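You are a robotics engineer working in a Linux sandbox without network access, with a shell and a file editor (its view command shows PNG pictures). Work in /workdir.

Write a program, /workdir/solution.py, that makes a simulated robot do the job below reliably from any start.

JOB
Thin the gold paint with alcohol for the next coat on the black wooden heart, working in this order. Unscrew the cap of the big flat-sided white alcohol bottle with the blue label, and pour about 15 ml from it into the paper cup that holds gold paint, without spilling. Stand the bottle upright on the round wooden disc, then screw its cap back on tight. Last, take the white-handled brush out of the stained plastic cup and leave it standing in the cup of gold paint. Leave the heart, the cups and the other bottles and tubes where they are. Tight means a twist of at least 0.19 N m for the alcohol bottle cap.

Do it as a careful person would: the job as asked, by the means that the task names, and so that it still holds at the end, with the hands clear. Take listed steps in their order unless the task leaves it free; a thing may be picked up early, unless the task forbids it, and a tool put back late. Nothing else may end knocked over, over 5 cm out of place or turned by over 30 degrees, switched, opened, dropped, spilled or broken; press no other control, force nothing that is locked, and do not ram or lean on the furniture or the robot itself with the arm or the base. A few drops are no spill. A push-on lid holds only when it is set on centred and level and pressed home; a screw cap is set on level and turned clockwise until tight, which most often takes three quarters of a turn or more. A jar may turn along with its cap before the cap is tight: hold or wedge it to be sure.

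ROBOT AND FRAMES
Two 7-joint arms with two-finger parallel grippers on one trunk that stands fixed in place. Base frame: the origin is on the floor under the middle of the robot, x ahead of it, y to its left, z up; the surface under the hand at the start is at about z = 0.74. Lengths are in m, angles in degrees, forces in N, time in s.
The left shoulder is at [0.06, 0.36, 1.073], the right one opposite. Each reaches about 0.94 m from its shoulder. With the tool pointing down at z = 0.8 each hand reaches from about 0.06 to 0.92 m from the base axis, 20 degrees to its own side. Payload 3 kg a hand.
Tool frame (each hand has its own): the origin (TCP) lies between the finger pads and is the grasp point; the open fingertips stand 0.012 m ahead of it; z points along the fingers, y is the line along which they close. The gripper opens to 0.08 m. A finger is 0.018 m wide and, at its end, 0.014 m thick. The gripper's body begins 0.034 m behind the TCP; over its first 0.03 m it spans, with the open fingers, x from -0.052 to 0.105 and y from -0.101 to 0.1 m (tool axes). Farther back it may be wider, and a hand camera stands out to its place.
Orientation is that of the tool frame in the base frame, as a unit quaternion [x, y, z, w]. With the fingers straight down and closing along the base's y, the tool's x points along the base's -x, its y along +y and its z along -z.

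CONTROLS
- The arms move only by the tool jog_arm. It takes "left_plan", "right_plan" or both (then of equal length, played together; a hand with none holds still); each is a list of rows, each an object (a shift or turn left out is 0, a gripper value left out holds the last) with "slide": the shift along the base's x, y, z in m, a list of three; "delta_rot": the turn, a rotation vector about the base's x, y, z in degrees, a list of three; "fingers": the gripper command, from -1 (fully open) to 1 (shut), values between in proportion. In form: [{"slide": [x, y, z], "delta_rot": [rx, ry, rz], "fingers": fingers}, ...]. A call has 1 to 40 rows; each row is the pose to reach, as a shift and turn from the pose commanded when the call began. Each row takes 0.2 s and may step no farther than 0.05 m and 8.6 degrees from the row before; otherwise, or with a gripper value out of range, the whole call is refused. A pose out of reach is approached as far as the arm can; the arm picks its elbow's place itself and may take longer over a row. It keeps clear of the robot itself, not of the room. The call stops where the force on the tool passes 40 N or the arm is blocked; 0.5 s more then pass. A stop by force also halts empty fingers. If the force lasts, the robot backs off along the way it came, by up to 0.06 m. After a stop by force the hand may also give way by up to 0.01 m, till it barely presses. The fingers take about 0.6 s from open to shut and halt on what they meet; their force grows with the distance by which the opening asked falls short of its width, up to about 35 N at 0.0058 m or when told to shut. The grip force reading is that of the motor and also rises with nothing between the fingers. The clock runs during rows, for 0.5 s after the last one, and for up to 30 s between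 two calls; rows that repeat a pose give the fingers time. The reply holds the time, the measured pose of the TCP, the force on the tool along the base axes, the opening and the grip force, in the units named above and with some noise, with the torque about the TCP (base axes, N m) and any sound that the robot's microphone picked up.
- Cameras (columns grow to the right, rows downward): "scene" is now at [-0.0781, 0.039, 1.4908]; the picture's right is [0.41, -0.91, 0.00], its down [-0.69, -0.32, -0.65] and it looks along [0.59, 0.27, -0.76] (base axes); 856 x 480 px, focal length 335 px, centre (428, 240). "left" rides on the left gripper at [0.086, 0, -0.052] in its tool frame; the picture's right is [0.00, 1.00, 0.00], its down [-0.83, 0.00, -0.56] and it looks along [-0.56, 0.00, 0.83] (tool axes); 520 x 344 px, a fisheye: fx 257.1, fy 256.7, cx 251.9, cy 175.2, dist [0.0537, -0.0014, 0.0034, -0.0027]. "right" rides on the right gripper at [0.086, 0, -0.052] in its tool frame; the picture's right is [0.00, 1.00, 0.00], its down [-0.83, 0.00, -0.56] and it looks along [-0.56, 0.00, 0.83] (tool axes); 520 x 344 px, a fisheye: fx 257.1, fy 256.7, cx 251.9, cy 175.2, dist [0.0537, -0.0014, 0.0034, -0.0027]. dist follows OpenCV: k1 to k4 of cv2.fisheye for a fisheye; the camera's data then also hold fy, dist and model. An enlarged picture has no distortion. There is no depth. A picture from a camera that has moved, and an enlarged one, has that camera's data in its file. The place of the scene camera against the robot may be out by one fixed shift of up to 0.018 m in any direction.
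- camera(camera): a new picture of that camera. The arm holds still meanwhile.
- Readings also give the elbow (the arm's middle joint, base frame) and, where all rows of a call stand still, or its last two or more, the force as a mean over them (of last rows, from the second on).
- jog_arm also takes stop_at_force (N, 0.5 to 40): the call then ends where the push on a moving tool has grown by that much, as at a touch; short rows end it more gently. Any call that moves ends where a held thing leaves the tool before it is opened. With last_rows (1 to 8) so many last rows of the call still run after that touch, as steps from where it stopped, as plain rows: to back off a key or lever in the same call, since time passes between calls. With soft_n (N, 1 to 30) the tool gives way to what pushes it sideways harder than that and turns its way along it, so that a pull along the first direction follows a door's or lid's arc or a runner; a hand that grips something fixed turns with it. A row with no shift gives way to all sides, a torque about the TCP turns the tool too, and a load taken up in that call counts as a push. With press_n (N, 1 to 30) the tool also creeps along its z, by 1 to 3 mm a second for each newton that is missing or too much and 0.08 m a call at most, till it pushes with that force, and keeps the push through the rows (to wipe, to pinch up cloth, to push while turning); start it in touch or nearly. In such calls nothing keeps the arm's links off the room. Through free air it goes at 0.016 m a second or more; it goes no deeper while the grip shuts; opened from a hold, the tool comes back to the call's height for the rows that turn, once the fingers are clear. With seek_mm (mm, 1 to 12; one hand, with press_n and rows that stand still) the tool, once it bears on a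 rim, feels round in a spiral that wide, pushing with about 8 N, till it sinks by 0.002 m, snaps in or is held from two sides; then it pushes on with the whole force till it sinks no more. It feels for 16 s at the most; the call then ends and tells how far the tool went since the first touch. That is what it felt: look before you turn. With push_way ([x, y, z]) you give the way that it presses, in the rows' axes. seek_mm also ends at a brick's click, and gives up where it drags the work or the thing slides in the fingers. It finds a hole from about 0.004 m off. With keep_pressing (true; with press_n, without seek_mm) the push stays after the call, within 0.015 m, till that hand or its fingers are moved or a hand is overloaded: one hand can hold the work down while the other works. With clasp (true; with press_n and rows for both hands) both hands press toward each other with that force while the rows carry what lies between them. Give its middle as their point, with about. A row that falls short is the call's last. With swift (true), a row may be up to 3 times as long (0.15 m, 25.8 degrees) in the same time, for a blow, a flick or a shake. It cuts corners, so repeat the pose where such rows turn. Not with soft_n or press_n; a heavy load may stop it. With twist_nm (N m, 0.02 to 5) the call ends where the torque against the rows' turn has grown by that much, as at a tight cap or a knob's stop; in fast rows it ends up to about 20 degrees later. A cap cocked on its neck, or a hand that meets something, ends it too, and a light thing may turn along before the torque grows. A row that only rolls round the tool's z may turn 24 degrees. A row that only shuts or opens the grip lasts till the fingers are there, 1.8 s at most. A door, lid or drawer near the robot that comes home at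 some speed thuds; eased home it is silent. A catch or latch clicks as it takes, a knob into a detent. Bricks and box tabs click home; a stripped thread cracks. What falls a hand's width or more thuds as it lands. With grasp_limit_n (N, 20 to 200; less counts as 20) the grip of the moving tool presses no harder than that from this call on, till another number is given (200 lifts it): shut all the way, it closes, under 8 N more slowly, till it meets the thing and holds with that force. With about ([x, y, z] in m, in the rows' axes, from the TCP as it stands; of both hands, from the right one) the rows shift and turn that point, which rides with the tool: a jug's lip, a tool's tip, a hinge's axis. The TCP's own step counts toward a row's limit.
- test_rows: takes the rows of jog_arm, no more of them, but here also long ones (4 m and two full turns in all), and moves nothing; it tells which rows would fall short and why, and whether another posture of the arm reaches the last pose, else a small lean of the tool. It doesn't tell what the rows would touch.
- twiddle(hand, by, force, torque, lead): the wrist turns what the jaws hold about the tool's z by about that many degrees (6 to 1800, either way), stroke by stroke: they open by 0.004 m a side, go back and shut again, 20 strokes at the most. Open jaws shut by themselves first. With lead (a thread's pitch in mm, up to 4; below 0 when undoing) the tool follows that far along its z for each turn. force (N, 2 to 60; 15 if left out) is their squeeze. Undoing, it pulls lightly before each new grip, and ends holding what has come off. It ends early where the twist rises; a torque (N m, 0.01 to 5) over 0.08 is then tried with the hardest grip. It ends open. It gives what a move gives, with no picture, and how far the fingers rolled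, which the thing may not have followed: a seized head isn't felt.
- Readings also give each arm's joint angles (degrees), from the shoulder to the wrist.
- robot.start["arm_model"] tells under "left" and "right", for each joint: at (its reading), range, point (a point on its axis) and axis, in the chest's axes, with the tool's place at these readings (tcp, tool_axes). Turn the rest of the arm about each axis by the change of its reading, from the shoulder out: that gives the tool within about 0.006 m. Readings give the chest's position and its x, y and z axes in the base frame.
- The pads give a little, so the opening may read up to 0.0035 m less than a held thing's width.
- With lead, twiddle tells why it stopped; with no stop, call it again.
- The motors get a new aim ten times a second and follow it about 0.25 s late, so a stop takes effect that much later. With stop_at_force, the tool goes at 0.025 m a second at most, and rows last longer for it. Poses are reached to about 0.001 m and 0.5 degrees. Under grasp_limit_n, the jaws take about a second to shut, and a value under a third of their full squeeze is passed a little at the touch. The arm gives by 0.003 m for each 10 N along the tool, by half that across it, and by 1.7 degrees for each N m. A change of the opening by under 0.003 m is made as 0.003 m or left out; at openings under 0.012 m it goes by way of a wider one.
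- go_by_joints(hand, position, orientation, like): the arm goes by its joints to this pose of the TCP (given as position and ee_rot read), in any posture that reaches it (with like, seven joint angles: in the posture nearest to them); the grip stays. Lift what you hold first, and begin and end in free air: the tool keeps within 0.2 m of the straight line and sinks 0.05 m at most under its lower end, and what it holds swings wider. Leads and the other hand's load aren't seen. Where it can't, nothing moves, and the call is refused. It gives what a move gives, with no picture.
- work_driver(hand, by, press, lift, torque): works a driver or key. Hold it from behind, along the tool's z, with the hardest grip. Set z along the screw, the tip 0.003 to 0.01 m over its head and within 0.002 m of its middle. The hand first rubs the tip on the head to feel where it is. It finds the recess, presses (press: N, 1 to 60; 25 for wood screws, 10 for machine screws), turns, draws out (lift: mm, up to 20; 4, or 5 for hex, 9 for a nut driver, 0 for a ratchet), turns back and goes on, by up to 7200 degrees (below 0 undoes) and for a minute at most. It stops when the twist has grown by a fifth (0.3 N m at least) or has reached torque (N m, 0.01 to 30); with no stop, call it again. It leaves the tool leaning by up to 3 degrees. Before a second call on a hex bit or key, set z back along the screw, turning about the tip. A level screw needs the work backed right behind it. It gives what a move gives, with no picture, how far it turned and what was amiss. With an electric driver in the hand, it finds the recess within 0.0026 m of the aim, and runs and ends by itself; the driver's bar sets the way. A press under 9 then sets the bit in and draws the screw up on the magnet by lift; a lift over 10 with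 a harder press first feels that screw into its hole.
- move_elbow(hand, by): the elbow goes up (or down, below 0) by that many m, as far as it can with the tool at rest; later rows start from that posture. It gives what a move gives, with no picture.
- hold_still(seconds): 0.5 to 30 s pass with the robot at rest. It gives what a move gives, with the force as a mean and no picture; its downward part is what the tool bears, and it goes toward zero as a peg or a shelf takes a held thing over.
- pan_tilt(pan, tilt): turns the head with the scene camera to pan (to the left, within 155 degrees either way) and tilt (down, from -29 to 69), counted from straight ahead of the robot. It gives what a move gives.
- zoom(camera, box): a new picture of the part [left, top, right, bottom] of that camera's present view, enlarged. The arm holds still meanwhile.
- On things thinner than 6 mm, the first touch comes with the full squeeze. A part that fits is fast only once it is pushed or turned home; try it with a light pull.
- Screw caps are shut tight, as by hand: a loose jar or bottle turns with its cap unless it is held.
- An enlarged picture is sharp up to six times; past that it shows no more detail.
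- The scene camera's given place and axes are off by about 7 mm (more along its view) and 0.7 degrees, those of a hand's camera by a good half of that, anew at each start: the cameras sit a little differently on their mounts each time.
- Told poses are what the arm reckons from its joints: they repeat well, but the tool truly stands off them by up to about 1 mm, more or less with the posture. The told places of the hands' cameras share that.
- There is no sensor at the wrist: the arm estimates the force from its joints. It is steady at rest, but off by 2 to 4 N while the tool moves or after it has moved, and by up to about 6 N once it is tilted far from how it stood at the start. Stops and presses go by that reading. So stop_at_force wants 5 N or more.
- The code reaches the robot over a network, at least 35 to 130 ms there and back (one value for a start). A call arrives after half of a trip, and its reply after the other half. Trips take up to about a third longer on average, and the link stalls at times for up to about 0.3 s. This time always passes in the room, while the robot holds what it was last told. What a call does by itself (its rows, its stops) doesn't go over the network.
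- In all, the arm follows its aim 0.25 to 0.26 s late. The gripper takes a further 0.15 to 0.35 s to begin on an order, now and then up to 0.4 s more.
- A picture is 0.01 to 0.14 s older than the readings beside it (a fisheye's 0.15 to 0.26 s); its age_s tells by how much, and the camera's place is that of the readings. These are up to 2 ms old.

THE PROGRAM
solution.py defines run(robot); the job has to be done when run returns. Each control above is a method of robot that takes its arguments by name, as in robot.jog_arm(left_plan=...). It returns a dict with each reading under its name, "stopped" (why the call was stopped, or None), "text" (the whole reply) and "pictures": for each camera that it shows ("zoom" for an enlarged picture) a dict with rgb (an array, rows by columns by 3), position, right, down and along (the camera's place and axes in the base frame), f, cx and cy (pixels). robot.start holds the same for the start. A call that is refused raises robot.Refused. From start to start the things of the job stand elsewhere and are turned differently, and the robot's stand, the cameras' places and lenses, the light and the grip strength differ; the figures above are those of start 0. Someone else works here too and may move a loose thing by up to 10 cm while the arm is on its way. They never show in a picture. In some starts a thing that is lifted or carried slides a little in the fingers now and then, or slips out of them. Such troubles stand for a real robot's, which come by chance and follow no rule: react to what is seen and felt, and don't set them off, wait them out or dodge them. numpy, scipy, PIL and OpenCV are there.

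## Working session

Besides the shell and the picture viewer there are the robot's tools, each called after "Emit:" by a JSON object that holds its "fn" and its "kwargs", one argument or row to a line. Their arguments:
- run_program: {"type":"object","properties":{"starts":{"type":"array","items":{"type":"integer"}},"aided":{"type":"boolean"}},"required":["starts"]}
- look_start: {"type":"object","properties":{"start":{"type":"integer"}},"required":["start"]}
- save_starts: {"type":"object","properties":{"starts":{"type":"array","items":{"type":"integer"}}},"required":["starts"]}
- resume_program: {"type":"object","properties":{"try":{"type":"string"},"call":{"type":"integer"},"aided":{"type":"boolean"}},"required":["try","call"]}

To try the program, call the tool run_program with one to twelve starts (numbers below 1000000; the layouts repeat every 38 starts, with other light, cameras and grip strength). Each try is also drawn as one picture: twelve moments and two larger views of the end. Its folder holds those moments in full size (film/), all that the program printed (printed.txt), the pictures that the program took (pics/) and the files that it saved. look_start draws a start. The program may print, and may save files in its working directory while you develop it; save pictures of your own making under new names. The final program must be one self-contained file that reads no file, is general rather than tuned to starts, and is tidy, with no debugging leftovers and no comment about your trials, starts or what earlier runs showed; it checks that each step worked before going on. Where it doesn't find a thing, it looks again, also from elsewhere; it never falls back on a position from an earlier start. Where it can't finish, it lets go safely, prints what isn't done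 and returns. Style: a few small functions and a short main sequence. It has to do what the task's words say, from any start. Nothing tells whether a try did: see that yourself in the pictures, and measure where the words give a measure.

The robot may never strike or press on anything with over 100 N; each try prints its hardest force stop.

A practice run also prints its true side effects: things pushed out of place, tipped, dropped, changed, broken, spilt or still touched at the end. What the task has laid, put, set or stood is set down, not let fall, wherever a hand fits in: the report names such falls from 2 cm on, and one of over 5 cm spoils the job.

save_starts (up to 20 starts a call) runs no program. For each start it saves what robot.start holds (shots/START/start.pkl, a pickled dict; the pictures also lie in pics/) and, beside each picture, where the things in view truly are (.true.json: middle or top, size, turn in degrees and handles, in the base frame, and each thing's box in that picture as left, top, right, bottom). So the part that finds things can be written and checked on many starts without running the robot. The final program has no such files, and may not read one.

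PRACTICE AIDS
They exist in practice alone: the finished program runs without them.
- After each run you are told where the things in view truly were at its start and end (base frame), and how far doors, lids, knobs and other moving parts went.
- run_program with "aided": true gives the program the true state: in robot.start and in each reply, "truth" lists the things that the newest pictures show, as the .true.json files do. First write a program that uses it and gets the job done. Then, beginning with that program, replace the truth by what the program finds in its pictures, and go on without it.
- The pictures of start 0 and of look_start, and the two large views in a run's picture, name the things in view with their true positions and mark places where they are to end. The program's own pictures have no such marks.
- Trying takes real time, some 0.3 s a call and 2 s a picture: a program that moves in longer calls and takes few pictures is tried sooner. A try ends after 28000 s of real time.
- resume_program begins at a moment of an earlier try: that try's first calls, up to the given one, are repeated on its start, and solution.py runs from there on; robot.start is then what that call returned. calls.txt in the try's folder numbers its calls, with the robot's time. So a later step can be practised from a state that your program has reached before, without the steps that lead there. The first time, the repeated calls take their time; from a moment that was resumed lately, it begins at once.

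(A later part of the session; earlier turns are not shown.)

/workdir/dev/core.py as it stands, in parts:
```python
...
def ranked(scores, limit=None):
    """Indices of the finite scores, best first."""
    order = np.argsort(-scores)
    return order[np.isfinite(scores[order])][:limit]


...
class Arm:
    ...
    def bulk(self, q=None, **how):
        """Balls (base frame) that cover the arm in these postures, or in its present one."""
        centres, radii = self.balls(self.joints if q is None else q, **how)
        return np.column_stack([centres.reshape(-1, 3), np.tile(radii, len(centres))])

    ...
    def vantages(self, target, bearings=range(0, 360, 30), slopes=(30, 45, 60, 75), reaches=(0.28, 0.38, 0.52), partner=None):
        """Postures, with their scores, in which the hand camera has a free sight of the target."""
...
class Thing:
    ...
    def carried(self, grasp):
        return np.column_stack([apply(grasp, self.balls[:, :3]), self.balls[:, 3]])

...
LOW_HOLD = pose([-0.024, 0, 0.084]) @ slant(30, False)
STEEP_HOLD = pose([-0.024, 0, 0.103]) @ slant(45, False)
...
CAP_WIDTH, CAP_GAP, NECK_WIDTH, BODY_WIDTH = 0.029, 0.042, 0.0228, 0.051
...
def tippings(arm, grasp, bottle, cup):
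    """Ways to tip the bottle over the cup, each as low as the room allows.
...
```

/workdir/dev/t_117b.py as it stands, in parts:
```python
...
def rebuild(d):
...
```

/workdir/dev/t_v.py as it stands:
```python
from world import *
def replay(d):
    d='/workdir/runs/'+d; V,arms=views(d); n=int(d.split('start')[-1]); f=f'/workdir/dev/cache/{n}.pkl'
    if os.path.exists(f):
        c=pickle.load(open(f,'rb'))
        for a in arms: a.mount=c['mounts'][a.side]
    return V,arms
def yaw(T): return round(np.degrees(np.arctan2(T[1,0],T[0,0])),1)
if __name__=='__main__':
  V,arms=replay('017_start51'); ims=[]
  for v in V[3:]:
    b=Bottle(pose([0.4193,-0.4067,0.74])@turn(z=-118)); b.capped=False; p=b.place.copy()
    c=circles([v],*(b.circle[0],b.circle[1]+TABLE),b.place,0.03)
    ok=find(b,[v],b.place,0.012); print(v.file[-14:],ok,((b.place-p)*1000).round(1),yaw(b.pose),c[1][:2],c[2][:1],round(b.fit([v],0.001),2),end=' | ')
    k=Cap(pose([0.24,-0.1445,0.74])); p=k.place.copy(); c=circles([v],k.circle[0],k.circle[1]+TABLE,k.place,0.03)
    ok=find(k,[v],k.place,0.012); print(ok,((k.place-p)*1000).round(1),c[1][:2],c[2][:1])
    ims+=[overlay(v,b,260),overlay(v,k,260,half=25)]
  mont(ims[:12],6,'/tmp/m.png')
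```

```bash
cd /workdir; cat src/20_arm.py src/55_carry.py src/90_main.py
```

```text
# ---------------------------------------------------------------- the arms

CAMERA = pose([0.086, 0, -0.052]) @ turn(y=-34.25) @ turn(z=90)   # in the tool frame
# Balls that cover the hand: x, y, z in the tool frame, and radius.
HAND = np.array([(0, y, z, 0.024) for z in (-0.056, -0.092) for y in np.linspace(-0.083, 0.083, 7)]
                + [(0, 0, z, 0.048) for z in (-0.135, -0.175, -0.215, -0.255)]
                + [(-0.039, y, z, 0.018) for y in (-0.0105, 0.0105) for z in (-0.0525, -0.0735)]
                + [(0.092, 0, -0.065, 0.021), (0.058, 0, -0.082, 0.013), (0, -0.068, -0.128, 0.029), (0, 0.068, -0.128, 0.029)])
# Balls that cover the links: at a joint, then so far along two joint axes (mirrored for the other arm), and radius.
LINKS = [(1, 1, 0.06, 2, 0, 0.08), (1, 1, -0.06, 2, 0, 0.08), (2, 1, 0, 2, 0, 0.07),
         (3, 3, 0.055, 4, 0, 0.072), (3, 3, -0.055, 4, 0, 0.072),
         (4, 4, 0.37, 5, 0, 0.065), (4, 4, 0.30, 5, 0, 0.062), (4, 4, 0.24, 5, 0.005, 0.06),
         (4, 4, 0.18, 5, 0.045, 0.052), (4, 4, 0.12, 5, 0.072, 0.046), (4, 4, 0.06, 5, 0.082, 0.05),
         (4, 4, 0, 5, 0.075, 0.062), (4, 4, 0, 5, 0.01, 0.058)]
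FINGER = [(0.007, 0.005, 0.012), (0.011, -0.007, 0.014), (0.019, -0.02, 0.016), (0.024, -0.032, 0.016)]
NO_LOAD = np.zeros((0, 4))
OPEN = 0.08
ELBOW_FOLD, WRIST_FOLD = 160, 5       # bent farther, the arm comes too near itself


class Arm:
    """One arm: its kinematics, its clearance from the room, and its moves."""

    def __init__(self, robot, state, side, room):
        self.robot, self.state, self.side, self.room = robot, state, side, room
        self.sign = 1 if side == 'left' else -1
        model, chest = state['arm_model'][side], np.array(state['chest position'])
        self.zero = np.array(model['at'])
        self.low, self.high = np.array(model['range']).T
        self.high[3], self.low[5] = ELBOW_FOLD, WRIST_FOLD
        self.points, self.axes = model['point'] + chest, unit(model['axis'])
        self.tool = pose(model['tcp'] + chest, Rotation.from_matrix(np.transpose(model['tool_axes'])).as_matrix())
        self.column = np.array([(*self.points[0, :2], z, 0.095) for z in np.arange(TABLE + 0.05, 1.1, 0.07)] + [(*chest, 0.07)])
        self.other = None
        self.held = None
        self.grasp = np.eye(4)       # pose of what the hand holds, in the tool frame
        self.mount = np.eye(4)       # true pose of the hand camera in its nominal frame

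    def read(self, name):
        return np.array(self.state[f'{self.side}_{name}'])

    @property
    def joints(self):
        return self.read('joint angles')

    @property
    def pose(self):
        return pose(self.read('position'), Rotation.from_quat(self.read('ee_rot')).as_matrix())

    @property
    def load(self):
        return NO_LOAD if self.held is None else self.held.carried(self.grasp)

    @property
    def parked(self):
        """The posture in which it waits: high up, and as far out to its side as there is room."""
        out = 40.0 if self.room.sides[self.side] > 0.72 else 18.0
        return np.array([-out, -38, 0, 132, 0, 86, -out])

    @property
    def rest(self):
        return self.bulk(self.parked, opening=OPEN, load=NO_LOAD)

    def forward(self, q):
        """Tool poses, joint points and joint axes for the postures q (n, 7)."""
        angles = np.radians(np.atleast_2d(q) - self.zero)[:, :, None, None]
        R, t = np.tile(np.eye(3), (len(angles), 1, 1)), np.zeros((len(angles), 3))
        points, axes = np.empty((2, len(angles), 7, 3))
        for i, (point, axis) in enumerate(zip(self.points, self.axes)):
            K = np.cross(np.eye(3), axis)
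            points[:, i], axes[:, i] = R @ point + t, R @ axis
            R = R @ (np.eye(3) + np.sin(angles[:, i]) * K + (1 - np.cos(angles[:, i])) * (K @ K))
            t = points[:, i] - R @ point
        T = np.tile(np.eye(4), (len(angles), 1, 1))
        T[:, :3, :3], T[:, :3, 3] = R, t
        return T @ self.tool, points, axes

    def solve(self, q, error, rows=slice(0, 6), rounds=6):
        """Least joint steps, as the robot takes them, that cancel these rows of error(tool poses)."""
        for _ in range(rounds):
            T, points, axes = self.forward(q)
            J = np.concatenate([np.cross(axes, T[:, None, :3, 3] - points), axes], 2)[:, :, rows]
            e = error(T)
            gram = J.transpose(0, 2, 1) @ J + 1e-4 * np.eye(J.shape[2])
            step = np.degrees(J @ np.linalg.solve(gram, e[..., None]))[..., 0]
            q = np.clip(q + step / np.maximum(1, np.abs(step).max(1, keepdims=True) / 25), self.low, self.high)
        return q, np.abs(e).max(1) < 0.002

    def inverse(self, goals, q, rounds=6):
        def error(T):
            spin = Rotation.from_matrix(goals[:, :3, :3] @ T[:, :3, :3].transpose(0, 2, 1))
            return np.concatenate([goals[:, :3, 3] - T[:, :3, 3], spin.as_rotvec()], 1)
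        return self.solve(q, error, rounds=rounds)

    def balls(self, q, opening=None, load=None):
        """Centres (n, k, 3) and radii (k) of balls over the links, the hand and its load, in that order."""
        half = (self.read('opening') if opening is None else opening) / 2
        fingers = [(0, s * (half + y), z, 0.012) for s in (-1, 1) for y, z in ((0.006, 0.003), (0.017, -0.021))]
        carried = np.vstack([HAND, fingers, self.load if load is None else load])
        T, points, axes = self.forward(q)
        links = [points[:, j] + self.sign * (s * axes[:, a] - t * axes[:, b]) for j, a, s, b, t, _ in LINKS]
        centres = np.concatenate([np.stack(links, 1), apply(T, carried[:, :3])], 1)
        return centres, np.concatenate([[link[-1] for link in LINKS], carried[:, 3]])

    def outline(self):
        """Balls (base frame) that cover what the hand camera sees of its own fingers."""
        half = self.read('opening') / 2
        balls = np.array([(0, s * (half + y), z, r) for s in (-1, 1) for y, z, r in FINGER])
        return np.column_stack([apply(self.pose, balls[:, :3]), balls[:, 3]])

    def bulk(self, q=None, **how):
        """Balls (base frame) that cover the arm in these postures, or in its present one."""
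        centres, radii = self.balls(self.joints if q is None else q, **how)
        return np.column_stack([centres.reshape(-1, 3), np.tile(radii, len(centres))])

    def clearance(self, q, opening=None, load=None, skip=(), partner=None, exact=False):
        """How far each posture keeps from the room (but for the things in skip) and from the robot.

        partner holds the balls to assume for the other arm. In exact moves the hand may come nearer."""
        centres, radii = self.balls(q, opening, load)
        body = len(LINKS) + len(HAND)
        rest = np.vstack([self.other.column, self.other.bulk() if partner is None else partner])
        gaps = ball_distance(centres, rest) - radii
        gaps[:, 2:] = np.minimum(gaps[:, 2:], self.room.distance(centres[:, 2:], [*skip, self.held, self.other.held]) - radii[2:])
        gaps[:, 8:] = np.minimum(gaps[:, 8:], ball_distance(centres[:, 8:], self.column) - radii[8:] - 0.01)
        gaps[:, len(LINKS):] *= 1 + 0.3 * exact
        gaps[:, body:body + 4] *= 1 + 1.5 * exact
        return np.minimum(gaps.min(1), (centres[:, :body, 2] - radii[:body] - TABLE).min(1) * (1 + 1.5 * exact))

    def trace(self, paths, q, need, how):
        """Follow each path from near its posture in q: the score, whether the margins are kept, and the postures.

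        The score grows with the clearance and the room left in the joints, and falls as the elbow swings out."""
        q, alive = self.inverse(paths[:, 0], q, 22)
        ways, score, kept = np.repeat(q[:, None], paths.shape[1], 1), np.full(len(q), np.inf), alive.copy()
        for step in range(paths.shape[1]):
            i = np.flatnonzero(alive)
            if not len(i):
                break
            last = ways[i, step - 1]
            ways[i, step], reached = self.inverse(paths[i, step], last, 5)
            q = ways[i, step]
            room = np.minimum(np.minimum(q - self.low, self.high - q).min(1), q[:, 3] - 30)
            gap = self.clearance(q, exact=True, **how)
            alive[i] = reached & (gap > need - 0.03) & (np.abs(q - last).max(1) < 35)
            kept[i] &= (gap > need) & (room > 500 * need)
            score[i] = np.minimum(score[i], np.minimum(gap / 0.03, 1) + np.minimum(0.6, np.minimum(room / 40, room / 10 - 0.9)))
        score -= 0.0004 * np.abs(ways[:, 0] - self.joints).sum(1) + 0.003 * np.abs(ways[..., 2]).max(1)
        return np.where(alive, score, -np.inf), kept & alive, ways

    def postures(self, paths, need=0.01, seeds=12, **how):
        """For each path of tool poses (c, m, 4, 4), the score of the best way along it (-inf: none) and its postures.

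        The search begins with random postures and then varies the most promising ones."""
        which = np.repeat(np.arange(len(paths)), seeds)
        q = RNG.uniform(self.low, self.high, (len(which), 7)) * [.6, .9, .7, 1, 1, .9, 1]
        q[:, 3], q[::seeds] = 110, self.joints
        best, ways = np.full(len(paths), -np.inf), np.zeros((*paths.shape[:2], 7))
        for spread in (25, 10, 0):
            score, kept, found = self.trace(paths[which], q, need, how)
            for i in ranked(np.where(kept, score, -np.inf)):
                if score[i] > best[which[i]]:
                    best[which[i]], ways[which[i]] = score[i], found[i]
            order = ranked(score)
            firsts = np.sort(np.unique(which[order], return_index=True)[1])
            parents = np.repeat(order[firsts][:len(paths) // 6 + 3], seeds)
            if not len(parents):
                break
            which, q = which[parents], found[parents, 0] + RNG.normal(0, spread, (len(parents), 7))
        return best, ways

    def vantages(self, target, bearings=range(0, 360, 30), slopes=(30, 45, 60, 75), reaches=(0.28, 0.38, 0.52), partner=None):
        """Postures, with their scores, in which the hand camera has a free sight of the target."""
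        offsets = np.array([(turn(z=bearing) @ turn(y=-slope))[:3, 0] * reach
                            for bearing, slope, reach in itertools.product(bearings, slopes, reaches)])
        lines = target + np.linspace(0.15, 1, 18)[:, None] * offsets[:, None]
        partner = self.other.bulk() if partner is None else partner
        gaps = self.room.distance(lines)
        free = np.minimum(gaps, ball_distance(lines, partner))[:, 4:].min(1)
        merits = np.minimum(free, 0.04) * 25 + np.minimum(gaps.min(1), 0.02) * 50 + np.minimum(unit(offsets)[:, 2], 0.7) * 3
        merits = np.where(free > 0.01, merits - 4 * np.linalg.norm(offsets, axis=1), -np.inf)
        tools = aimed(target + offsets, target)
        scores, ways = self.postures(tools[:, None], need=0.015, seeds=3, partner=partner)
        return scores + np.repeat(merits, len(tools) // len(merits)), ways

    def route(self, goal, upright=None, count=24):
        """Postures that lead clear of everything to the posture goal, or None.

        upright is a direction in the tool frame that has to keep pointing up."""
        ends = np.array([self.joints, goal])
        heights = self.forward(ends)[0][:, 2, 3]
        s, fine = np.linspace(0, 1, count), np.linspace(0, 1, 4 * count - 3)
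        need = np.minimum(0.025, self.clearance(ends) - 0.002)
        if need[1] < -0.002:
            return None
        need = np.minimum(0.025, np.minimum(need[0] + 0.1 * s, need[1] + 0.1 * (1 - s)))
        for tries, spread in ((12, 10), (120, 45), (400, 80)):
            bend = np.linspace(0, 1, tries)[:, None, None] * np.sin(np.pi * s)[:, None]
            q = ends[0] + np.outer(s, ends[1] - ends[0]) + bend * RNG.normal(0, spread, (tries, 1, 7))
            z = (np.interp(s, [0, 1], heights) + bend[..., 0] * RNG.uniform(0, 0.3, (tries, 1))).ravel()

            def error(T):
                lean = [] if upright is None else np.cross(T[:, :3, :3] @ upright, UP).T[:2]
                return np.column_stack([z - T[:, 2, 3], *lean])
            q, ok = self.solve(q.reshape(-1, 7), error, slice(2, 3 if upright is None else 5), 10)
            ok &= self.clearance(q) > np.tile(need, tries)
            q = q.reshape(tries, count, 7)
            q[:, -1] = goal
            steps = np.abs(np.diff(q, axis=1)).max(2)
            good = ok.reshape(tries, count)[:, 1:-1].all(1) & (steps.max(1) < 22)
            for i in ranked(np.where(good, -steps.sum(1), -np.inf), 10):
                route = interpolate.interp1d(s, q[i], axis=0)(fine)
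                if (self.clearance(route) > np.interp(fine, s, need) - 0.005).all():
                    return route
        return None

    def detour(self, goal):
        """A route through a narrow pass, or None: trees of short clear stretches grow from both ends till they meet."""
        ends = np.array([self.joints, goal])
        least, trees = self.clearance(ends) - 0.002, [[end[None]] for end in ends]
        for side in (0, 1) * 40 * int(least[1] > 0):
            tips, others = (np.array([branch[-1] for branch in trees[k]]) for k in (side, 1 - side))
            met = spatial.distance.cdist(others, tips).min(1).argsort()[:5]
            aims = RNG.normal(RNG.choice(np.vstack([tips, others]), 60), 25).clip(self.low + 4, self.high - 4)
            aims = np.vstack([others[met], aims])
            near = spatial.distance.cdist(aims, tips).argmin(1)
            shifts = (aims - tips[near])[:, None]
            lines = tips[near, None] + unit(shifts) * np.minimum(np.linalg.norm(shifts, axis=2), np.arange(1.5, 31, 1.5))[..., None]
            need = np.minimum(0.02, (least + 0.0004 * np.linalg.norm(lines[:, :, None] - ends, axis=3)).min(2))
            counts = np.cumprod(self.clearance(lines.reshape(-1, 7)).reshape(need.shape) > need, 1).sum(1)
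            for i in np.flatnonzero(counts):
                branch = np.vstack([trees[side][near[i]], lines[i, :counts[i]]])
                if i < len(met) and np.allclose(branch[-1], aims[i]):
                    return np.vstack([branch, trees[1 - side][met[i]][::-1]])[::1 - 2 * side]
                trees[side].append(branch)
        return None

    def call(self, control, **arguments):
        reply = getattr(self.robot, control)(**arguments)
        self.state.update(reply)
        thing = self.held
        if thing is not None:
            thing.pose = self.pose @ self.grasp
            if self.read('opening') < 0.002 or f'{self.side} hand): the held thing left' in str(reply['stopped']):
                self.held, thing.lost, thing.pose = None, thing, pose([*thing.place[:2], TABLE])
                raise Trouble(f'the {thing.name} has slipped out of the fingers')
        return reply

    def follow(self, route, upright=None):
        """Drive along a route in hops, the shorter the nearer it passes to anything."""
        tools, gaps, at = self.forward(route)[0], self.clearance(route), 0

        def safe(end):
            line = np.linspace(route[at], route[end], end - at + 1)
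            if upright is not None and (self.forward(line)[0][:, 2, :3] @ upright).min() < 0.998:
                return False
            gap = self.clearance(line)
            return (gap > np.minimum(gaps[at:end + 1] - 0.002, 0.04)).all() and np.ptp(line, axis=0).max() < 6 + 600 * gap.min()
        while at < len(route) - 1:
            at = max([at + 1, *itertools.takewhile(safe, range(at + 2, len(route)))])
            reply = self.call('go_by_joints', hand=self.side, position=tools[at, :3, 3].tolist(),
                              orientation=Rotation.from_matrix(tools[at, :3, :3]).as_quat().tolist(),
                              like=route[at].tolist())
            if reply['stopped']:
                raise Trouble(f'the {self.side} arm was stopped on its way: {reply["stopped"]}')

    def head_for(self, scores, goals):
        """Go to the best of these postures that can be reached; tells which, or None."""
        upright = self.pose[2, :3] if isinstance(self.held, Bottle) else None
        direct = ((i, self.route(goals[i], upright)) for i in ranked(scores, 8))
        winding = ((i, self.detour(goals[i])) for i in ranked(scores, 3 * (upright is None)))
        for i, route in itertools.chain(direct, winding):
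            if route is not None:
                with contextlib.suppress(self.robot.Refused):
                    self.follow(route, upright)
                    return i
        return None

    def travel(self, scores, ways):
        """Go to the start of the best of these ways that can be reached; tells which."""
        i = self.head_for(scores, ways[:, 0])
        if i is None:
            raise Trouble(f'the {self.side} arm finds no clear way')
        return i

    def move(self, *goals, speed=0.1, spin=25, opening=None, **options):
        """Straight moves through the goals at speed (m/s) and spin (degrees/s); tells why it stopped."""
        poses = [self.pose]
        for goal in goals:
            shift, angle = map(np.linalg.norm, difference(poses[-1], goal))
            poses += between(poses[-1], goal, int(np.ceil(max(shift / speed, angle / spin, 0.01) / 0.2)))
        grip = {} if opening is None else {'fingers': 1 - 2 * opening / OPEN}
        for i in range(0, len(poses) - 1, 40):
            steps = [difference(poses[i], p) for p in poses[i + 1:i + 41]]
            rows = [{'slide': s.tolist(), 'delta_rot': r.tolist(), **grip} for s, r in steps]
            reply = self.call('jog_arm', **{f'{self.side}_plan': rows}, **options)
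            if reply['stopped']:
                return reply['stopped']
            if 'out of reach' in reply['text'] and np.linalg.norm(difference(self.pose, poses[i + len(rows)])[0]) > 0.003:
                raise Trouble(f'the {self.side} arm falls short')
        return None

    def grip(self, opening, **options):
        """Set the jaws (0 shuts them); tells how far open they then are."""
        self.call('jog_arm', **{f'{self.side}_plan': [{'fingers': 1 - 2 * opening / OPEN}]}, **options)
        return float(self.read('opening'))

    def hold(self, thing):
        """Count the thing, as it now lies, as part of the hand."""
        self.held, self.grasp = thing, np.linalg.inv(self.pose) @ thing.pose

    def release(self, opening):
        self.held = None
        self.grip(opening)

    def lower(self, depth):
        """Sink by depth at most, till the hand or its load bears on something; tells whether it did."""
        goal = raised(self.pose, -depth)
        for _ in range(4):
            height = self.pose[2, 3]
            stopped = self.move(goal, speed=0.01, stop_at_force=6)
            if not stopped or height - self.pose[2, 3] < 0.002:
                break
        return bool(stopped)

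    def picture(self):
        self.call('hold_still', seconds=0.5)
        return View(self.robot.camera(camera=self.side)['pictures'][self.side], self)

    def look(self, thing):
        """A picture, and an enlarged one of the thing."""
        view = self.picture()
        return [view, view.enlarged((thing.place + thing.top) / 2, 0.045 + 0.3 * thing.circle[1] + thing.circle[0] + max(thing.stretch))]

    def park(self):
        """Go up and out of the way; where the arms bar each other, they give way by turns."""
        for arm in (self, self.other) * 6:
            if np.abs(self.joints - self.parked).max() < 8:
                return
            if not isinstance(arm.held, Bottle):
                goals = np.clip(RNG.normal(arm.joints, 15, (300, 7)), arm.low + 8, arm.high - 8)
                goals[0] = arm.parked
                merits = np.minimum(arm.clearance(goals), 0.06) - np.abs(goals - goals[0]).mean(1) / 1000
                arm.head_for(merits + (np.arange(300) == 0), goals)
        raise Trouble(f'the {self.side} arm finds no way back')


def aimed(eyes, targets, rolls=range(0, 360, 30)):
    """Tool poses that put the hand camera at each eye, facing its target, in each of the rolls."""
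    eyes, targets = np.broadcast_arrays(np.atleast_2d(eyes), targets)
    along = unit(targets - eyes)
    right = unit(np.cross(along, [0.6, 0.8, 0]))
    cameras = np.array([pose(*p) for p in zip(eyes, np.stack([right, np.cross(along, right), along], 2))])
    tools = np.array([turn(z=roll) @ turn(x=-10) @ np.linalg.inv(CAMERA) for roll in rolls])
    return (cameras[:, None] @ tools).reshape(-1, 4, 4)


def ball_distance(points, balls):
    """Distance of each point from the nearest of the balls (m, 4)."""
    parts = np.array_split(points.reshape(-1, 3), points.size * len(balls) // 6000000 + 1)
    gaps = [(spatial.distance.cdist(part, balls[:, :3]) - balls[:, 3]).min(1) for part in parts]
    return np.concatenate(gaps).reshape(points.shape[:-1])


# ---------------------------------------------------------------- carrying the open bottle

def reach(arm, hold, bottle, places):
    """How well this arm takes the bottle in this hold, from either end, were it standing in each of these poses."""
    paths = (places[:, None] @ FLIPS).reshape(-1, 1, 4, 4) @ hold_path(hold)
    scores = arm.postures(paths, 0.011, skip=[bottle], opening=OPEN, load=NO_LOAD, partner=arm.other.rest)[0]
    return scores.reshape(-1, 2).max(1)


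def check_hold(arm, *views):
    """See that the fingers still have the bottle well below its shoulder; tells how far it has slid."""
    shift = slid(arm, *views)
    x, _, z = np.linalg.inv(arm.grasp)[:3, 3]
    if z > 0.114 or x < -0.031:
        raise Trouble('the bottle is sliding out of the fingers')
    return shift


def take(arm, hold, bottle):
    """Grip the standing bottle's body and lift it, while the other hand watches."""
    arm.grip(OPEN)
    i = approach(arm, bottle, FLIPS[:, None] @ hold_path(hold), watched=True, need=0.006, seeds=60)
    bottle.pose = bottle.pose @ FLIPS[i]
    arm.move(*bottle.pose @ hold_path(hold)[:2], speed=0.06)
    grasp(arm, bottle, BODY_WIDTH)
    lift(arm, 0.08)
    check_hold(arm, *arm.other.look(bottle))
    arm.other.park()


def shift_for(pourer, hold, bottle):
    """Stand the bottle where this arm can take it in this hold; if no hand gets at its body, it goes by its neck."""
    arms = [pourer, pourer.other]
    places = standing(pourer.room.spots(0.06, arms, [bottle], 40))
    merits = reach(pourer, hold, bottle, places)
    options = list(itertools.product(arms, (LOW_HOLD, STEEP_HOLD)))
    scores = [min(reach(*option, bottle, bottle.pose[None])[0], np.minimum(merits, reach(*option, bottle, places)).max())
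              for option in options]
    if max(scores) > -np.inf:
        carrier, grip = options[np.argmax(scores)]
        take(carrier, grip, bottle)
        put_away(carrier, places, OPEN, merits)
    else:
        chosen = np.argsort(-merits)[:40]
        fetch(arms, bottle, places[chosen], merits[chosen])


def take_up(pourer, hold, bottle):
    """Get the bottle into the pourer's hand; where that can't reach it, it is first stood elsewhere."""
    if not np.isfinite(reach(pourer, hold, bottle, bottle.pose[None])[0]):
        shift_for(pourer, hold, bottle)
    take(pourer, hold, bottle)
    return pourer


def stand_on_disc(arms, bottle, cup, disc):
    """Stand the bottle on the disc, turned so that both hands can work on it if they can at all."""
    arm = next((arm for arm in arms if arm.held is bottle), None) or take_up(*choose_pourer(arms, bottle, cup, disc), bottle)
    places = standing(UP * 0.006, 15)
    team = np.max([teamwork(holder, bottle, disc.pose @ places)[0] for holder in arms], 0)
    merits = np.maximum(np.maximum(team, np.roll(team, len(team) // 2)), -1)
    i = approach(arm, disc, from_above(places @ np.linalg.inv(arm.grasp), (0.09, 0)), True, merits, opening=OPEN, seeds=40)
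    slid(arm, *arm.other.look(bottle))
    set_down(arm, disc.pose @ places[i], OPEN)
    withdraw(arm)
    unmoved(bottle, arm.other)
    if not disc.bears(bottle):
        raise Trouble('the bottle is not on the disc')


# ---------------------------------------------------------------- the job

def free_hands(arms, tumbler):
    """Put down what the hands carry, and take them out of the way."""
    for arm in sorted(arms, key=lambda arm: arm.held is not None and arm.held.place[2]):
        arm.call('hold_still', seconds=1)
        thing = arm.held
        if thing is None or abs(thing.place[2] - thing.floor) < 0.003:
            let_go(arm)
        elif isinstance(thing, Brush):
            stand_brush(arm, thing, tumbler)
        elif isinstance(thing, Cap):
            lay_down(arm, thing, [(arm, pitch) for pitch in PITCHES])
        else:
            put_away(arm, standing(arm.room.spots(0.06, [arm], [thing], 40)), min(arm.read('opening') + 0.025, OPEN))


def tidy(arms, bottle, cap, cup, disc, brush, tumbler):
    """After trouble: free both hands, and get back what they have lost."""
    free_hands(arms, tumbler)
    if bottle.lost:
        regain_bottle(arms, bottle, disc)
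    if cap.lost:
        regain_cap(arms, cap, bottle)
    if brush.lost:
        regain_brush(arms, brush, tumbler, cup)


def attempt(step, arms, things, tries=6):
    """Do a step, tidying up and beginning it again after trouble; tells whether it got done."""
    troubles = (Trouble, arms[0].robot.Refused, ValueError, IndexError, cv2.error)
    for tried in range(tries):
        try:
            if tried:
                tidy(arms, *things)
            step()
            return True
        except troubles as trouble:
            print(f'Trouble: {trouble}.')
    with contextlib.suppress(*troubles):
        free_hands(arms, things[-1])
    return False


def run(robot):
    state, room = dict(robot.start), Room()
    arms = [Arm(robot, state, side, room) for side in ('right', 'left')]
    arms[0].other, arms[1].other = arms[::-1]
    things = bottle, cap, cup, disc, brush, tumbler = Bottle(), Cap(), Cup(), Disc(), Brush(), Tumbler()
    tumbler.brush = brush
    room.things = [bottle, cup, disc, tumbler, brush]
    steps = [('find the things', lambda: survey(arms, [bottle, cup, disc, tumbler])),
             ('unscrew the cap', lambda: open_bottle(arms, bottle, cap, cup, disc)),
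             ('pour 15 ml into the gold paint', lambda: pour(arms, bottle, cup, disc)),
             ('stand the bottle on the disc', lambda: stand_on_disc(arms, bottle, cup, disc)),
             ('screw the cap on', lambda: close_bottle(arms, bottle, cap, cup, disc)),
             ('stand the brush in the gold paint', lambda: move_brush(arms, brush, tumbler, cup))]
    for i, (_, step) in enumerate(steps):
        if not attempt(step, arms, things):
            print('Not done:', '; '.join(name for name, _ in steps[i:]))
            return
    print('All steps are done.')
```

```bash
cd /workdir/dev; cat t_117b.py t_149.py t_sl11.py; ls ../ | head -50; nproc
```

```text
from bare import *
import t_plan,fake,time
def rebuild(d):
    view,dum,sides=load(d); N=sorted(sides); n=int(d.split('start')[-1]); f=f'/tmp/room_{d}.pkl'
    rob=fake.Fake(n%38); state=dict(rob.start); room=Room(); arms=[Arm(rob,state,s,room) for s in('right','left')]; arms[0].other,arms[1].other=arms[::-1]
    T=all_things(n); room.things=[T[k] for k in('bottle','cup','disc','tumbler','brush')]
    if not os.path.exists(f):
        st=[[view(N[k+3*i+j]) for j in range(3)] for k in(1,29) for i in range(9)]; room.survey(st); pickle.dump((room.points,room.white,room.paper,room.known,room.height),open(f,'wb'))
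    room.points,room.white,room.paper,room.known,h=pickle.load(open(f,'rb')); room.set_height(h)
    for a in arms: a.park()
    return arms,T
if __name__=='__main__':
    arms,T=rebuild(sys.argv[1]); bottle,cup,disc=T['bottle'],T['cup'],T['disc']; bottle.capped=False
    cv2.imwrite('/tmp/m.png',draw(arms[0].room)); core.HIGHEST=0.2
    for a in arms:
        for name,H in(('low',LOW_HOLD),('steep',STEEP_HOLD)):
            plans,sc,ways=tippings(a,np.linalg.inv(H),bottle,cup)
            print(a.side,name,'onward',reach(a,H,bottle,standing(disc.top,30)).max().round(2),[(plans[i,:2].tolist(),plans[i,9:12].round(3).tolist(),sc[i].round(1).item()) for i in ranked(sc,4)],flush=True)
from bare import *
view,arms,sides=load('046_start149')
for a in arms.values(): print(a.side,(a.mount[:3,3]*1000).round(1),difference(np.eye(4),a.mount)[1].round(2))
own=view(486,0.05); tool=own.tool; others=[view(483),view(484)]
a=arms['right']; a.pose=tool
ims=[]
for name,H in(('low',LOW_HOLD),('steep',STEEP_HOLD)):
    b=Bottle(tool@np.linalg.inv(H)); b.capped=False; print(name,b.pose[:3,2],b.place)
H=LOW_HOLD; b=Bottle(tool@np.linalg.inv(H)); b.capped=False; grasp=np.linalg.inv(H); before=b.pose
views=[own,*others]
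ims+=[overlay(v,b,400) for v in views]
starts=[raised(tool@turn(y=p)@grasp,-d) for p in range(-15,16,3) for d in np.arange(0,0.065,0.004)]
best=[]
for s in [before,*b.likeliest(starts,views)[:5]]:
    b.pose=s; f=b.fit(views,0.005,tool); print(round(f,3),'start',((s[:3,3]-before[:3,3])*1000).round(),'end',((b.place-before[:3,3])*1000).round(),difference(before,b.pose)[1].round(),[len(b.edges(v,0.003)[3]) for v in views],[round(float(b.edges(v,0.003)[3].sum()),1) for v in views]); best.append((f,b.pose))
b.pose=max(best[1:],key=lambda x:x[0])[1]; ims+=[overlay(v,b,400) for v in views]
mont(ims,3,'/tmp/m.png')
from t_sl2 import *
for run in sys.argv[1:]:
    g=None; out=[]
    for s,th,own,vs in cases(run):
        if s['name'][0]!='a' or not s['truth']: continue
        if g is not None and not (np.allclose(s['grasp'],last,atol=1e-4)): g=None
        if g is not None: th.pose=own.tool@g
        e0=err(th.pose,s); r=slid(A(th,own),*vs); e1=err(th.pose,s); g=np.linalg.inv(own.tool)@th.pose; last=np.linalg.inv(own.tool)@s['after']
        out.append(f"{s['clock']:.0f}:{e1[0]:.0f}"+(f"[slid {r*1000:.0f} from {e0[0]:.0f}, tilt {e1[1]:.0f}]" if r else ''))
    print(run,' '.join(out),flush=True)
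__pycache__
dev
pics
runs
shots
solution.py
src
start0
2
```

```bash
cd /workdir/dev; cat > t_117c.py <<'EOF'
from t_117b import *
arms,T=rebuild('046_start117'); bottle,cup,disc=T['bottle'],T['cup'],T['disc']; bottle.capped=False
print('bottle',bottle.place,'cup',cup.top,'disc',disc.top)
core.HIGHEST=0.2
for a in arms:
    for name,H in(('low',LOW_HOLD),('steep',STEEP_HOLD)):
        t=time.time()
        plans,sc,ways=tippings(a,np.linalg.inv(H),bottle,cup); t1=time.time()-t
        print(a.side,name,'t',round(t1,1),'n',np.isfinite(sc).sum())
        sides=np.arange(-96,97,16)
        for i in ranked(sc,8):
            partner=a.bulk(ways[i],opening=BODY_WIDTH,load=bottle.carried(np.linalg.inv(H)))
            m,_=a.other.vantages(cup.top,plans[i,0]+sides,(52,60),partner=partner)
            print('   ',plans[i,:2].tolist(),plans[i,8:13].round(3).tolist(),sc[i].round(2),'vant',m.max().round(2),np.isfinite(m).sum(),flush=True)
EOF
timeout 280 /tmp/py t_117c.py
```

```text
bottle [ 0.308 -0.517  0.74 ] cup [ 0.736 -0.527  0.795] disc [ 0.912 -0.22   0.746]
right low t 3.5 n 11
    [250.0, 35.0] [0.138, 0.126, 0.122, 0.114, 0.11] -3.39 vant -inf 0
    [30.0, 0.0] [0.202, 0.182, 0.158, 0.13, 0.106] -3.9 vant 3.47 9
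    [270.0, 35.0] [0.154, 0.146, 0.138, 0.13, 0.126] -4.08 vant -inf 0
    [70.0, -35.0] [0.21, 0.19, 0.162, 0.138, 0.122] -4.67 vant 2.44 2
    [30.0, -35.0] [0.198, 0.182, 0.158, 0.138, 0.126] -4.68 vant 3.27 9
    [240.0, 60.0] [0.186, 0.17, 0.154, 0.126, 0.118] -4.87 vant -inf 0
    [270.0, 0.0] [0.166, 0.158, 0.15, 0.142, 0.13] -5.08 vant -inf 0
    [250.0, 60.0] [0.198, 0.186, 0.174, 0.162, 0.15] -5.2 vant -inf 0
right steep t 6.4 n 22
    [260.0, 0.0] [0.11, 0.09, 0.086, 0.082, 0.078] -2.14 vant -inf 0
    [250.0, 0.0] [0.098, 0.086, 0.082, 0.078, 0.078] -2.21 vant -inf 0
    [230.0, 35.0] [0.134, 0.126, 0.126, 0.122, 0.122] -3.3 vant -inf 0
    [240.0, 35.0] [0.142, 0.138, 0.134, 0.134, 0.13] -3.56 vant -inf 0
    [250.0, 35.0] [0.15, 0.142, 0.138, 0.134, 0.13] -3.67 vant -inf 0
    [270.0, 0.0] [0.166, 0.158, 0.15, 0.142, 0.13] -3.91 vant -inf 0
    [30.0, 0.0] [0.202, 0.182, 0.158, 0.13, 0.106] -3.93 vant 1.66 3
    [20.0, -35.0] [0.186, 0.162, 0.138, 0.134, 0.13] -4.16 vant -inf 0
left low t 3.9 n 0
left steep t 3.8 n 0
```

```bash
cd /workdir/dev; timeout 200 /tmp/py t_149.py; cat ../runs/046_start117/printed.txt | head -20; ls ../runs | tail -30
```

```text
left [ 4.8  3.7 -4.2] [0.05 0.1  0.04]
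right [-0.5  3.8  6. ] [ 0.07  0.01 -0.2 ]
low [-0.0127  0.0354  0.9993] [0.2505 0.2565 0.8412]
steep [ 0.0548 -0.2156  0.9749] [0.2439 0.2811 0.831 ]
0.345 start [0. 0. 0.] end [-2.  9. -1.] [3. 1. 0.] [68, 43, 141] [58.3, 26.2, 59.1]
0.396 start [ -2.   8. -41.] end [ -4.  13. -41.] [8. 2. 0.] [131, 141, 142] [89.6, 102.2, 104.1]
0.536 start [  2.  -9. -66.] end [  2.  -6. -66.] [-5. -1. -0.] [151, 141, 141] [83.8, 102.6, 101.6]
0.451 start [  6. -22. -63.] end [  4. -16. -63.] [-12.  -3.  -0.] [152, 141, 141] [96.3, 103.4, 97.8]
0.476 start [  6. -22. -67.] end [  4. -16. -70.] [-12.  -3.  -0.] [148, 141, 141] [82.6, 108.2, 108.0]
0.516 start [  5. -17. -62.] end [  2.  -8. -65.] [-8. -2. -0.] [151, 141, 141] [92.8, 107.0, 106.3]
Poured: the cup shows 14.7 ml more.
Capped: it turns no farther after 455 degrees.
All steps are done.
037_start56
037_start57
037_start59
037_start63
038_start56
038_start57
038_start62
038_start63
039_start57
039_start62
039_start63
040_start57
040_start66
040_start67
040_start68
041_start104
041_start105
041_start106
041_start87
042_start108
042_start109
042_start110
042_start111
043_start112
044_start75
045_start75
046_start117
046_start136
046_start146
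046_start149
```

```bash
cd /workdir/dev; cat > t_117d.py <<'EOF'
from t_117b import *
arms,T=rebuild('046_start117'); bottle,cup,disc=T['bottle'],T['cup'],T['disc']; bottle.capped=False
core.HIGHEST=0.2
a=arms[0]
for name,H in(('steep',STEEP_HOLD),('low',LOW_HOLD)):
    plans,sc,ways=tippings(a,np.linalg.inv(H),bottle,cup)
    sides=np.arange(-176,177,16)
    for i in ranked(sc,3):
        for part in (slice(0,None),slice(6,None)):
            partner=a.bulk(ways[i][part],opening=BODY_WIDTH,load=bottle.carried(np.linalg.inv(H)))
            slopes=(45,52,60,70); reaches=(0.28,0.38,0.52,0.62)
            m,_=a.other.vantages(cup.top,plans[i,0]+sides,slopes,reaches,partner=partner)
            m=m.reshape(len(sides),4,4,-1).max(3)
            print(name,plans[i,:2].tolist(),plans[i,8:13].round(3).tolist(),sc[i].round(2),part,[(int(sides[s]),slopes[k],reaches[r],round(float(m[s,k,r]),1)) for s,k,r in zip(*np.nonzero(np.isfinite(m)))],flush=True)
EOF
timeout 280 /tmp/py t_117d.py
```

```text
steep [230.0, 35.0] [0.134, 0.126, 0.126, 0.122, 0.122] -3.3 slice(0, None, None) []
steep [230.0, 35.0] [0.134, 0.126, 0.126, 0.122, 0.122] -3.3 slice(6, None, None) [(-144, 45, 0.52, 2.7), (-144, 45, 0.62, 2.4), (-128, 45, 0.52, 2.4), (-128, 45, 0.62, 2.2), (-112, 45, 0.62, 1.4), (-80, 45, 0.38, 2.5)]
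steep [250.0, 35.0] [0.15, 0.142, 0.138, 0.134, 0.13] -3.67 slice(0, None, None) []
steep [250.0, 35.0] [0.15, 0.142, 0.138, 0.134, 0.13] -3.67 slice(6, None, None) [(-160, 45, 0.62, 2.5), (-144, 45, 0.38, 2.7), (-144, 45, 0.52, 2.5), (-144, 45, 0.62, 2.1), (-128, 45, 0.52, 1.8), (-128, 45, 0.62, 1.7), (-112, 45, 0.62, 0.3)]
steep [240.0, 35.0] [0.142, 0.138, 0.134, 0.134, 0.13] -3.75 slice(0, None, None) []
steep [240.0, 35.0] [0.142, 0.138, 0.134, 0.134, 0.13] -3.75 slice(6, None, None) [(-160, 45, 0.62, 2.3), (-144, 45, 0.38, 3.3), (-144, 45, 0.52, 2.9), (-144, 45, 0.62, 2.6), (-128, 45, 0.52, 2.0), (-128, 45, 0.62, 1.9), (-112, 45, 0.62, 1.5)]
low [260.0, 0.0] [0.11, 0.09, 0.07, 0.066, 0.062] -1.87 slice(0, None, None) []
low [260.0, 0.0] [0.11, 0.09, 0.07, 0.066, 0.062] -1.87 slice(6, None, None) []
low [30.0, 0.0] [0.202, 0.182, 0.158, 0.13, 0.106] -3.9 slice(0, None, None) [(48, 45, 0.52, 3.4), (48, 45, 0.62, 2.8), (64, 45, 0.38, 3.6), (64, 45, 0.52, 3.5), (64, 45, 0.62, 3.0), (64, 52, 0.38, 3.0), (64, 52, 0.52, 3.3), (64, 52, 0.62, 3.0), (80, 45, 0.38, 2.6), (80, 45, 0.52, 2.8), (80, 45, 0.62, 2.4), (80, 52, 0.52, 2.7), (80, 52, 0.62, 2.4), (96, 45, 0.52, 2.2), (96, 45, 0.62, 2.1), (96, 52, 0.52, 2.3), (96, 52, 0.62, 2.1), (112, 45, 0.52, 1.4), (112, 52, 0.62, 1.8)]
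low [30.0, 0.0] [0.202, 0.182, 0.158, 0.13, 0.106] -3.9 slice(6, None, None) [(48, 45, 0.52, 3.3), (64, 45, 0.38, 3.6), (64, 45, 0.52, 3.4), (64, 45, 0.62, 3.1), (64, 52, 0.52, 3.4), (64, 52, 0.62, 3.0), (80, 45, 0.38, 2.6), (80, 45, 0.52, 2.8), (80, 45, 0.62, 2.4), (80, 52, 0.52, 2.7), (80, 52, 0.62, 2.4), (96, 45, 0.52, 2.3), (96, 45, 0.62, 2.0), (96, 52, 0.52, 2.3), (96, 52, 0.62, 2.1), (112, 45, 0.52, 1.9), (112, 52, 0.52, 1.9), (112, 52, 0.62, 1.7)]
low [270.0, 0.0] [0.166, 0.158, 0.15, 0.142, 0.13] -3.96 slice(0, None, None) []
low [270.0, 0.0] [0.166, 0.158, 0.15, 0.142, 0.13] -3.96 slice(6, None, None) [(-160, 45, 0.38, 2.4), (-160, 45, 0.52, 2.2), (-160, 45, 0.62, 2.0), (-144, 45, 0.62, 1.6)]
```

```bash
cd /workdir/dev; cat t_str.py; sed -n '/^class Cup/,/^class Disc/p' ../src/28_things.py; timeout 100 /tmp/py t_str.py
```

```text
from t_v import *
import glob
ims=[]
for f in sorted(glob.glob('/workdir/runs/034*/streams.pkl')):
    for s in pickle.load(open(f,'rb'))[:2]:
        im=(255*(s['rgb'][...,::-1]/255)**0.7).astype(np.uint8).copy(); T=s['pose']
        def pr(P): l=(P-T[:3,3])@T[:3,:3]; return s['centre']+s['focal']*l[:,:2]/l[:,2:]
        top=s['cup'][:3,3]+UP*0.055; b=np.radians(s['plan'][0]); d=np.array([np.cos(b),np.sin(b),0]); rim=apply(s['bottle'],ring(0.0104,0.166,64)); lip=rim[rim[:,2].argmin()]
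        h=lip[2]-top[2]
        for v,col in((0,(255,0,0)),(0.1,(0,255,0)),(0.2,(0,0,255))):
            t=np.linspace(0,np.sqrt(2*(h+0.02)/9.81),9)[:,None]
            for p in pr(lip+d*v*t-UP*4.905*t*t): cv2.circle(im,tuple(int(x) for x in p),2,col,-1)
        cv2.putText(im,f"{f.split('/')[-2][9:]} h{h:.3f} {s['plan'][:2]} cam{np.degrees(np.arctan2(*(T[:3,3]-top)[1::-1]))-s['plan'][0]:.0f}",(5,20),0,0.6,(0,0,255),2); ims.append(cv2.resize(im,(440,440)))
mont(ims[:12],4,'/tmp/m.png'); print(len(ims))
class Cup(Vessel):
    name = 'cup of gold paint'
    parts = [ring(0.0255, 0.055)]
    solids = [(0.0285, 0.0285, 0.0285, 0, 0.056)]
    circle = (0.0255, 0.055)
    rest = pose([-0.012, 0, 0.004]) @ turn(y=30)
    paint = None         # its content before the pouring

    def coloured(self, red, green, blue):
        return red < 0.8 and red - blue > 0.35 * red and green - blue > 0.12 * red

    def content(self, view):
        """Millilitres in the cup, from a new picture: the liquid shows brighter than the far wall above it."""
        view = view.enlarged(self.top - 0.01 * UP, 0.045)
        heights = np.arange(0.006, 0.046, 0.00025)
        radii = 0.0188 + 0.113 * heights
        away = np.arctan2(*(self.place - view.eye)[1::-1]) + np.radians(np.arange(-55, 56, 2.5))
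        wall = self.place + np.dstack(np.broadcast_arrays(np.outer(radii, np.cos(away)), np.outer(radii, np.sin(away)), heights[:, None]))
        mouth = wall + (view.eye - wall) * (self.top[2] - wall[..., 2:]) / (view.eye[2] - wall[..., 2:])
        fall = -ndimage.gaussian_filter1d(np.log(view.sample(view.soft, wall) + 8).mean(2), 3, axis=0, order=1)
        level = np.ma.median(np.ma.array(fall, mask=np.linalg.norm(mouth - self.top, axis=2) > 0.0215), 1).filled(0).argmax()
        return 1e6 * np.pi / 3 / 0.113 * (radii[level] ** 3 - 0.0188 ** 3)


class Brush(Thing):
    """Its frame begins at the tip of the hairs and runs up the black ferrule and the white handle."""
    name = 'brush'
    parts = [np.vstack([drum(0.0038, 0.069, 0.14), ring(0.002, 0.16)]), drum(0.0032, 0.044, 0.069)]
    solids = [(0.004, 0.004, 0.004, 0, 0.16)]
    balls = np.array([(0, 0, z, 0.006) for z in np.arange(0.004, 0.16, 0.014)])
    circle = (0.0, 0.16)
    free = (0, 1, 2, 3, 4)

    def brightness(self, views, heights):
        axis = apply(self.pose, np.outer(heights, UP))[None]
        return np.median([view.shades(axis)[0].min(1) for view in views], 0)

    def likeness(self, views):
        """How much brighter the handle shows than its black end."""
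        light = self.brightness(views, [0.052, 0.06, 0.086, 0.1, 0.115, 0.13])
        return light[2:].min() - light[:2].min()

    def fit(self, views, reach, jaws=None):
        """As for any thing; the step from black to white then tells its place along its length."""
        share, shifts = super().fit(views, reach, jaws), np.arange(-0.04, 0.041, 0.001)
        steps = np.correlate(self.brightness(views, 0.069 + shifts), [-1] * 10 + [0] + [1] * 10) / 10
        self.pose = self.pose @ pose(UP * shifts[10 + steps.argmax()])
        return share * min(steps.max() / 0.2, 1)

    def lean_in(self, cup, views):
        """Find the brush leaning on the rim of this cup; tells how well it shows there."""
        poses = np.array([pose(cup.place) @ turn(z=bearing) @ cup.rest for bearing in range(0, 360, 4)])
        likeness = np.array([Brush(where).likeness(views) for where in poses])
        self.pose = self.likeliest(poses[likeness >= min(likeness.max(), 0.12)], views)[0]
        cup.pose = self.pose @ np.linalg.inv(cup.rest)
        share = super().fit(views, 0.003)
        self.pose = self.pose @ pose(UP * ((cup.pose @ cup.rest)[2, 3] - self.place[2]) / self.pose[2, 2])
        return min(share, 2 * self.likeness(views))


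class Tumbler(Vessel):
    name = 'stained cup with the brush'
    parts = [ring(0.0272, 0.061)]
    solids = [(0.028, 0.028, 0.028, 0, 0.062)]
    circle = (0.0272, 0.061)
    rest = pose([-0.014, 0, 0.0047]) @ turn(y=30)

    def coloured(self, red, green, blue):
        return 0.3 < red < 0.9 and 0.65 * red < green < 1.05 * red and blue > 0.9 * green


class Cap(Thing):
    name = 'cap'
    parts = [ring(0.0138, 0.015), drum(0.0145, 0, 0.014)]
    solids = [(0.0145, 0.0145, 0.0145, 0, 0.015)]
    balls = np.array([(0, 0, 0.0075, 0.016)])
    circle = (0.0142, 0.014)
    least = 0.45

    def coloured(self, red, green, blue):
        return min(red, green, blue) > max(0.5, 0.85 * max(red, green, blue))


class Bottle(Thing):
    name = 'alcohol bottle'
    BODY = np.vstack([slab(0.038, 0.0255, 0.002), slab(0.038, 0.0255, 0.1265), ring(0.013, 0.149)])
    LABELS = [np.array([(x, y, z) for x in (-0.029, 0.029) for z in (0.012, 0.111)]) for y in (-0.0255, 0.0255)]
    CAPPED = [part + 0.154 * UP for part in Cap.parts] + [BODY]
    OPEN = [ring(0.0104, 0.166), drum(0.0114, 0.15, 0.166), BODY, *LABELS]
    solids = [(0.038, 0.0255, 0.01, 0, 0.128), (0.027, 0.02, 0.012, 0.128, 0.143), (0.0145, 0.0145, 0.0145, 0.143, 0.169)]
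    balls = np.array([(x, y, z, 0.013) for x in (-0.026, 0, 0.026) for y in (-0.0135, 0.0135)
                      for z in np.linspace(0.011, 0.117, 6)] + [(0, 0, 0.128, 0.022), (0, 0, 0.156, 0.014)])
    free = (0, 1, 5)
    yaws = range(-90, 90, 10)
    play = 0.003
    capped = True
    wound = 0            # the degrees by which the cap has been screwed back on

    @property
    def parts(self):
        return self.CAPPED if self.capped else self.OPEN

    @property
    def circle(self):
        return (0.0142, 0.168) if self.capped else (0.0104, 0.166)

    def coloured(self, red, green, blue):
        return Cap.coloured(self, red, green, blue) if self.capped else max(red, green, blue) < 0.75
10
```

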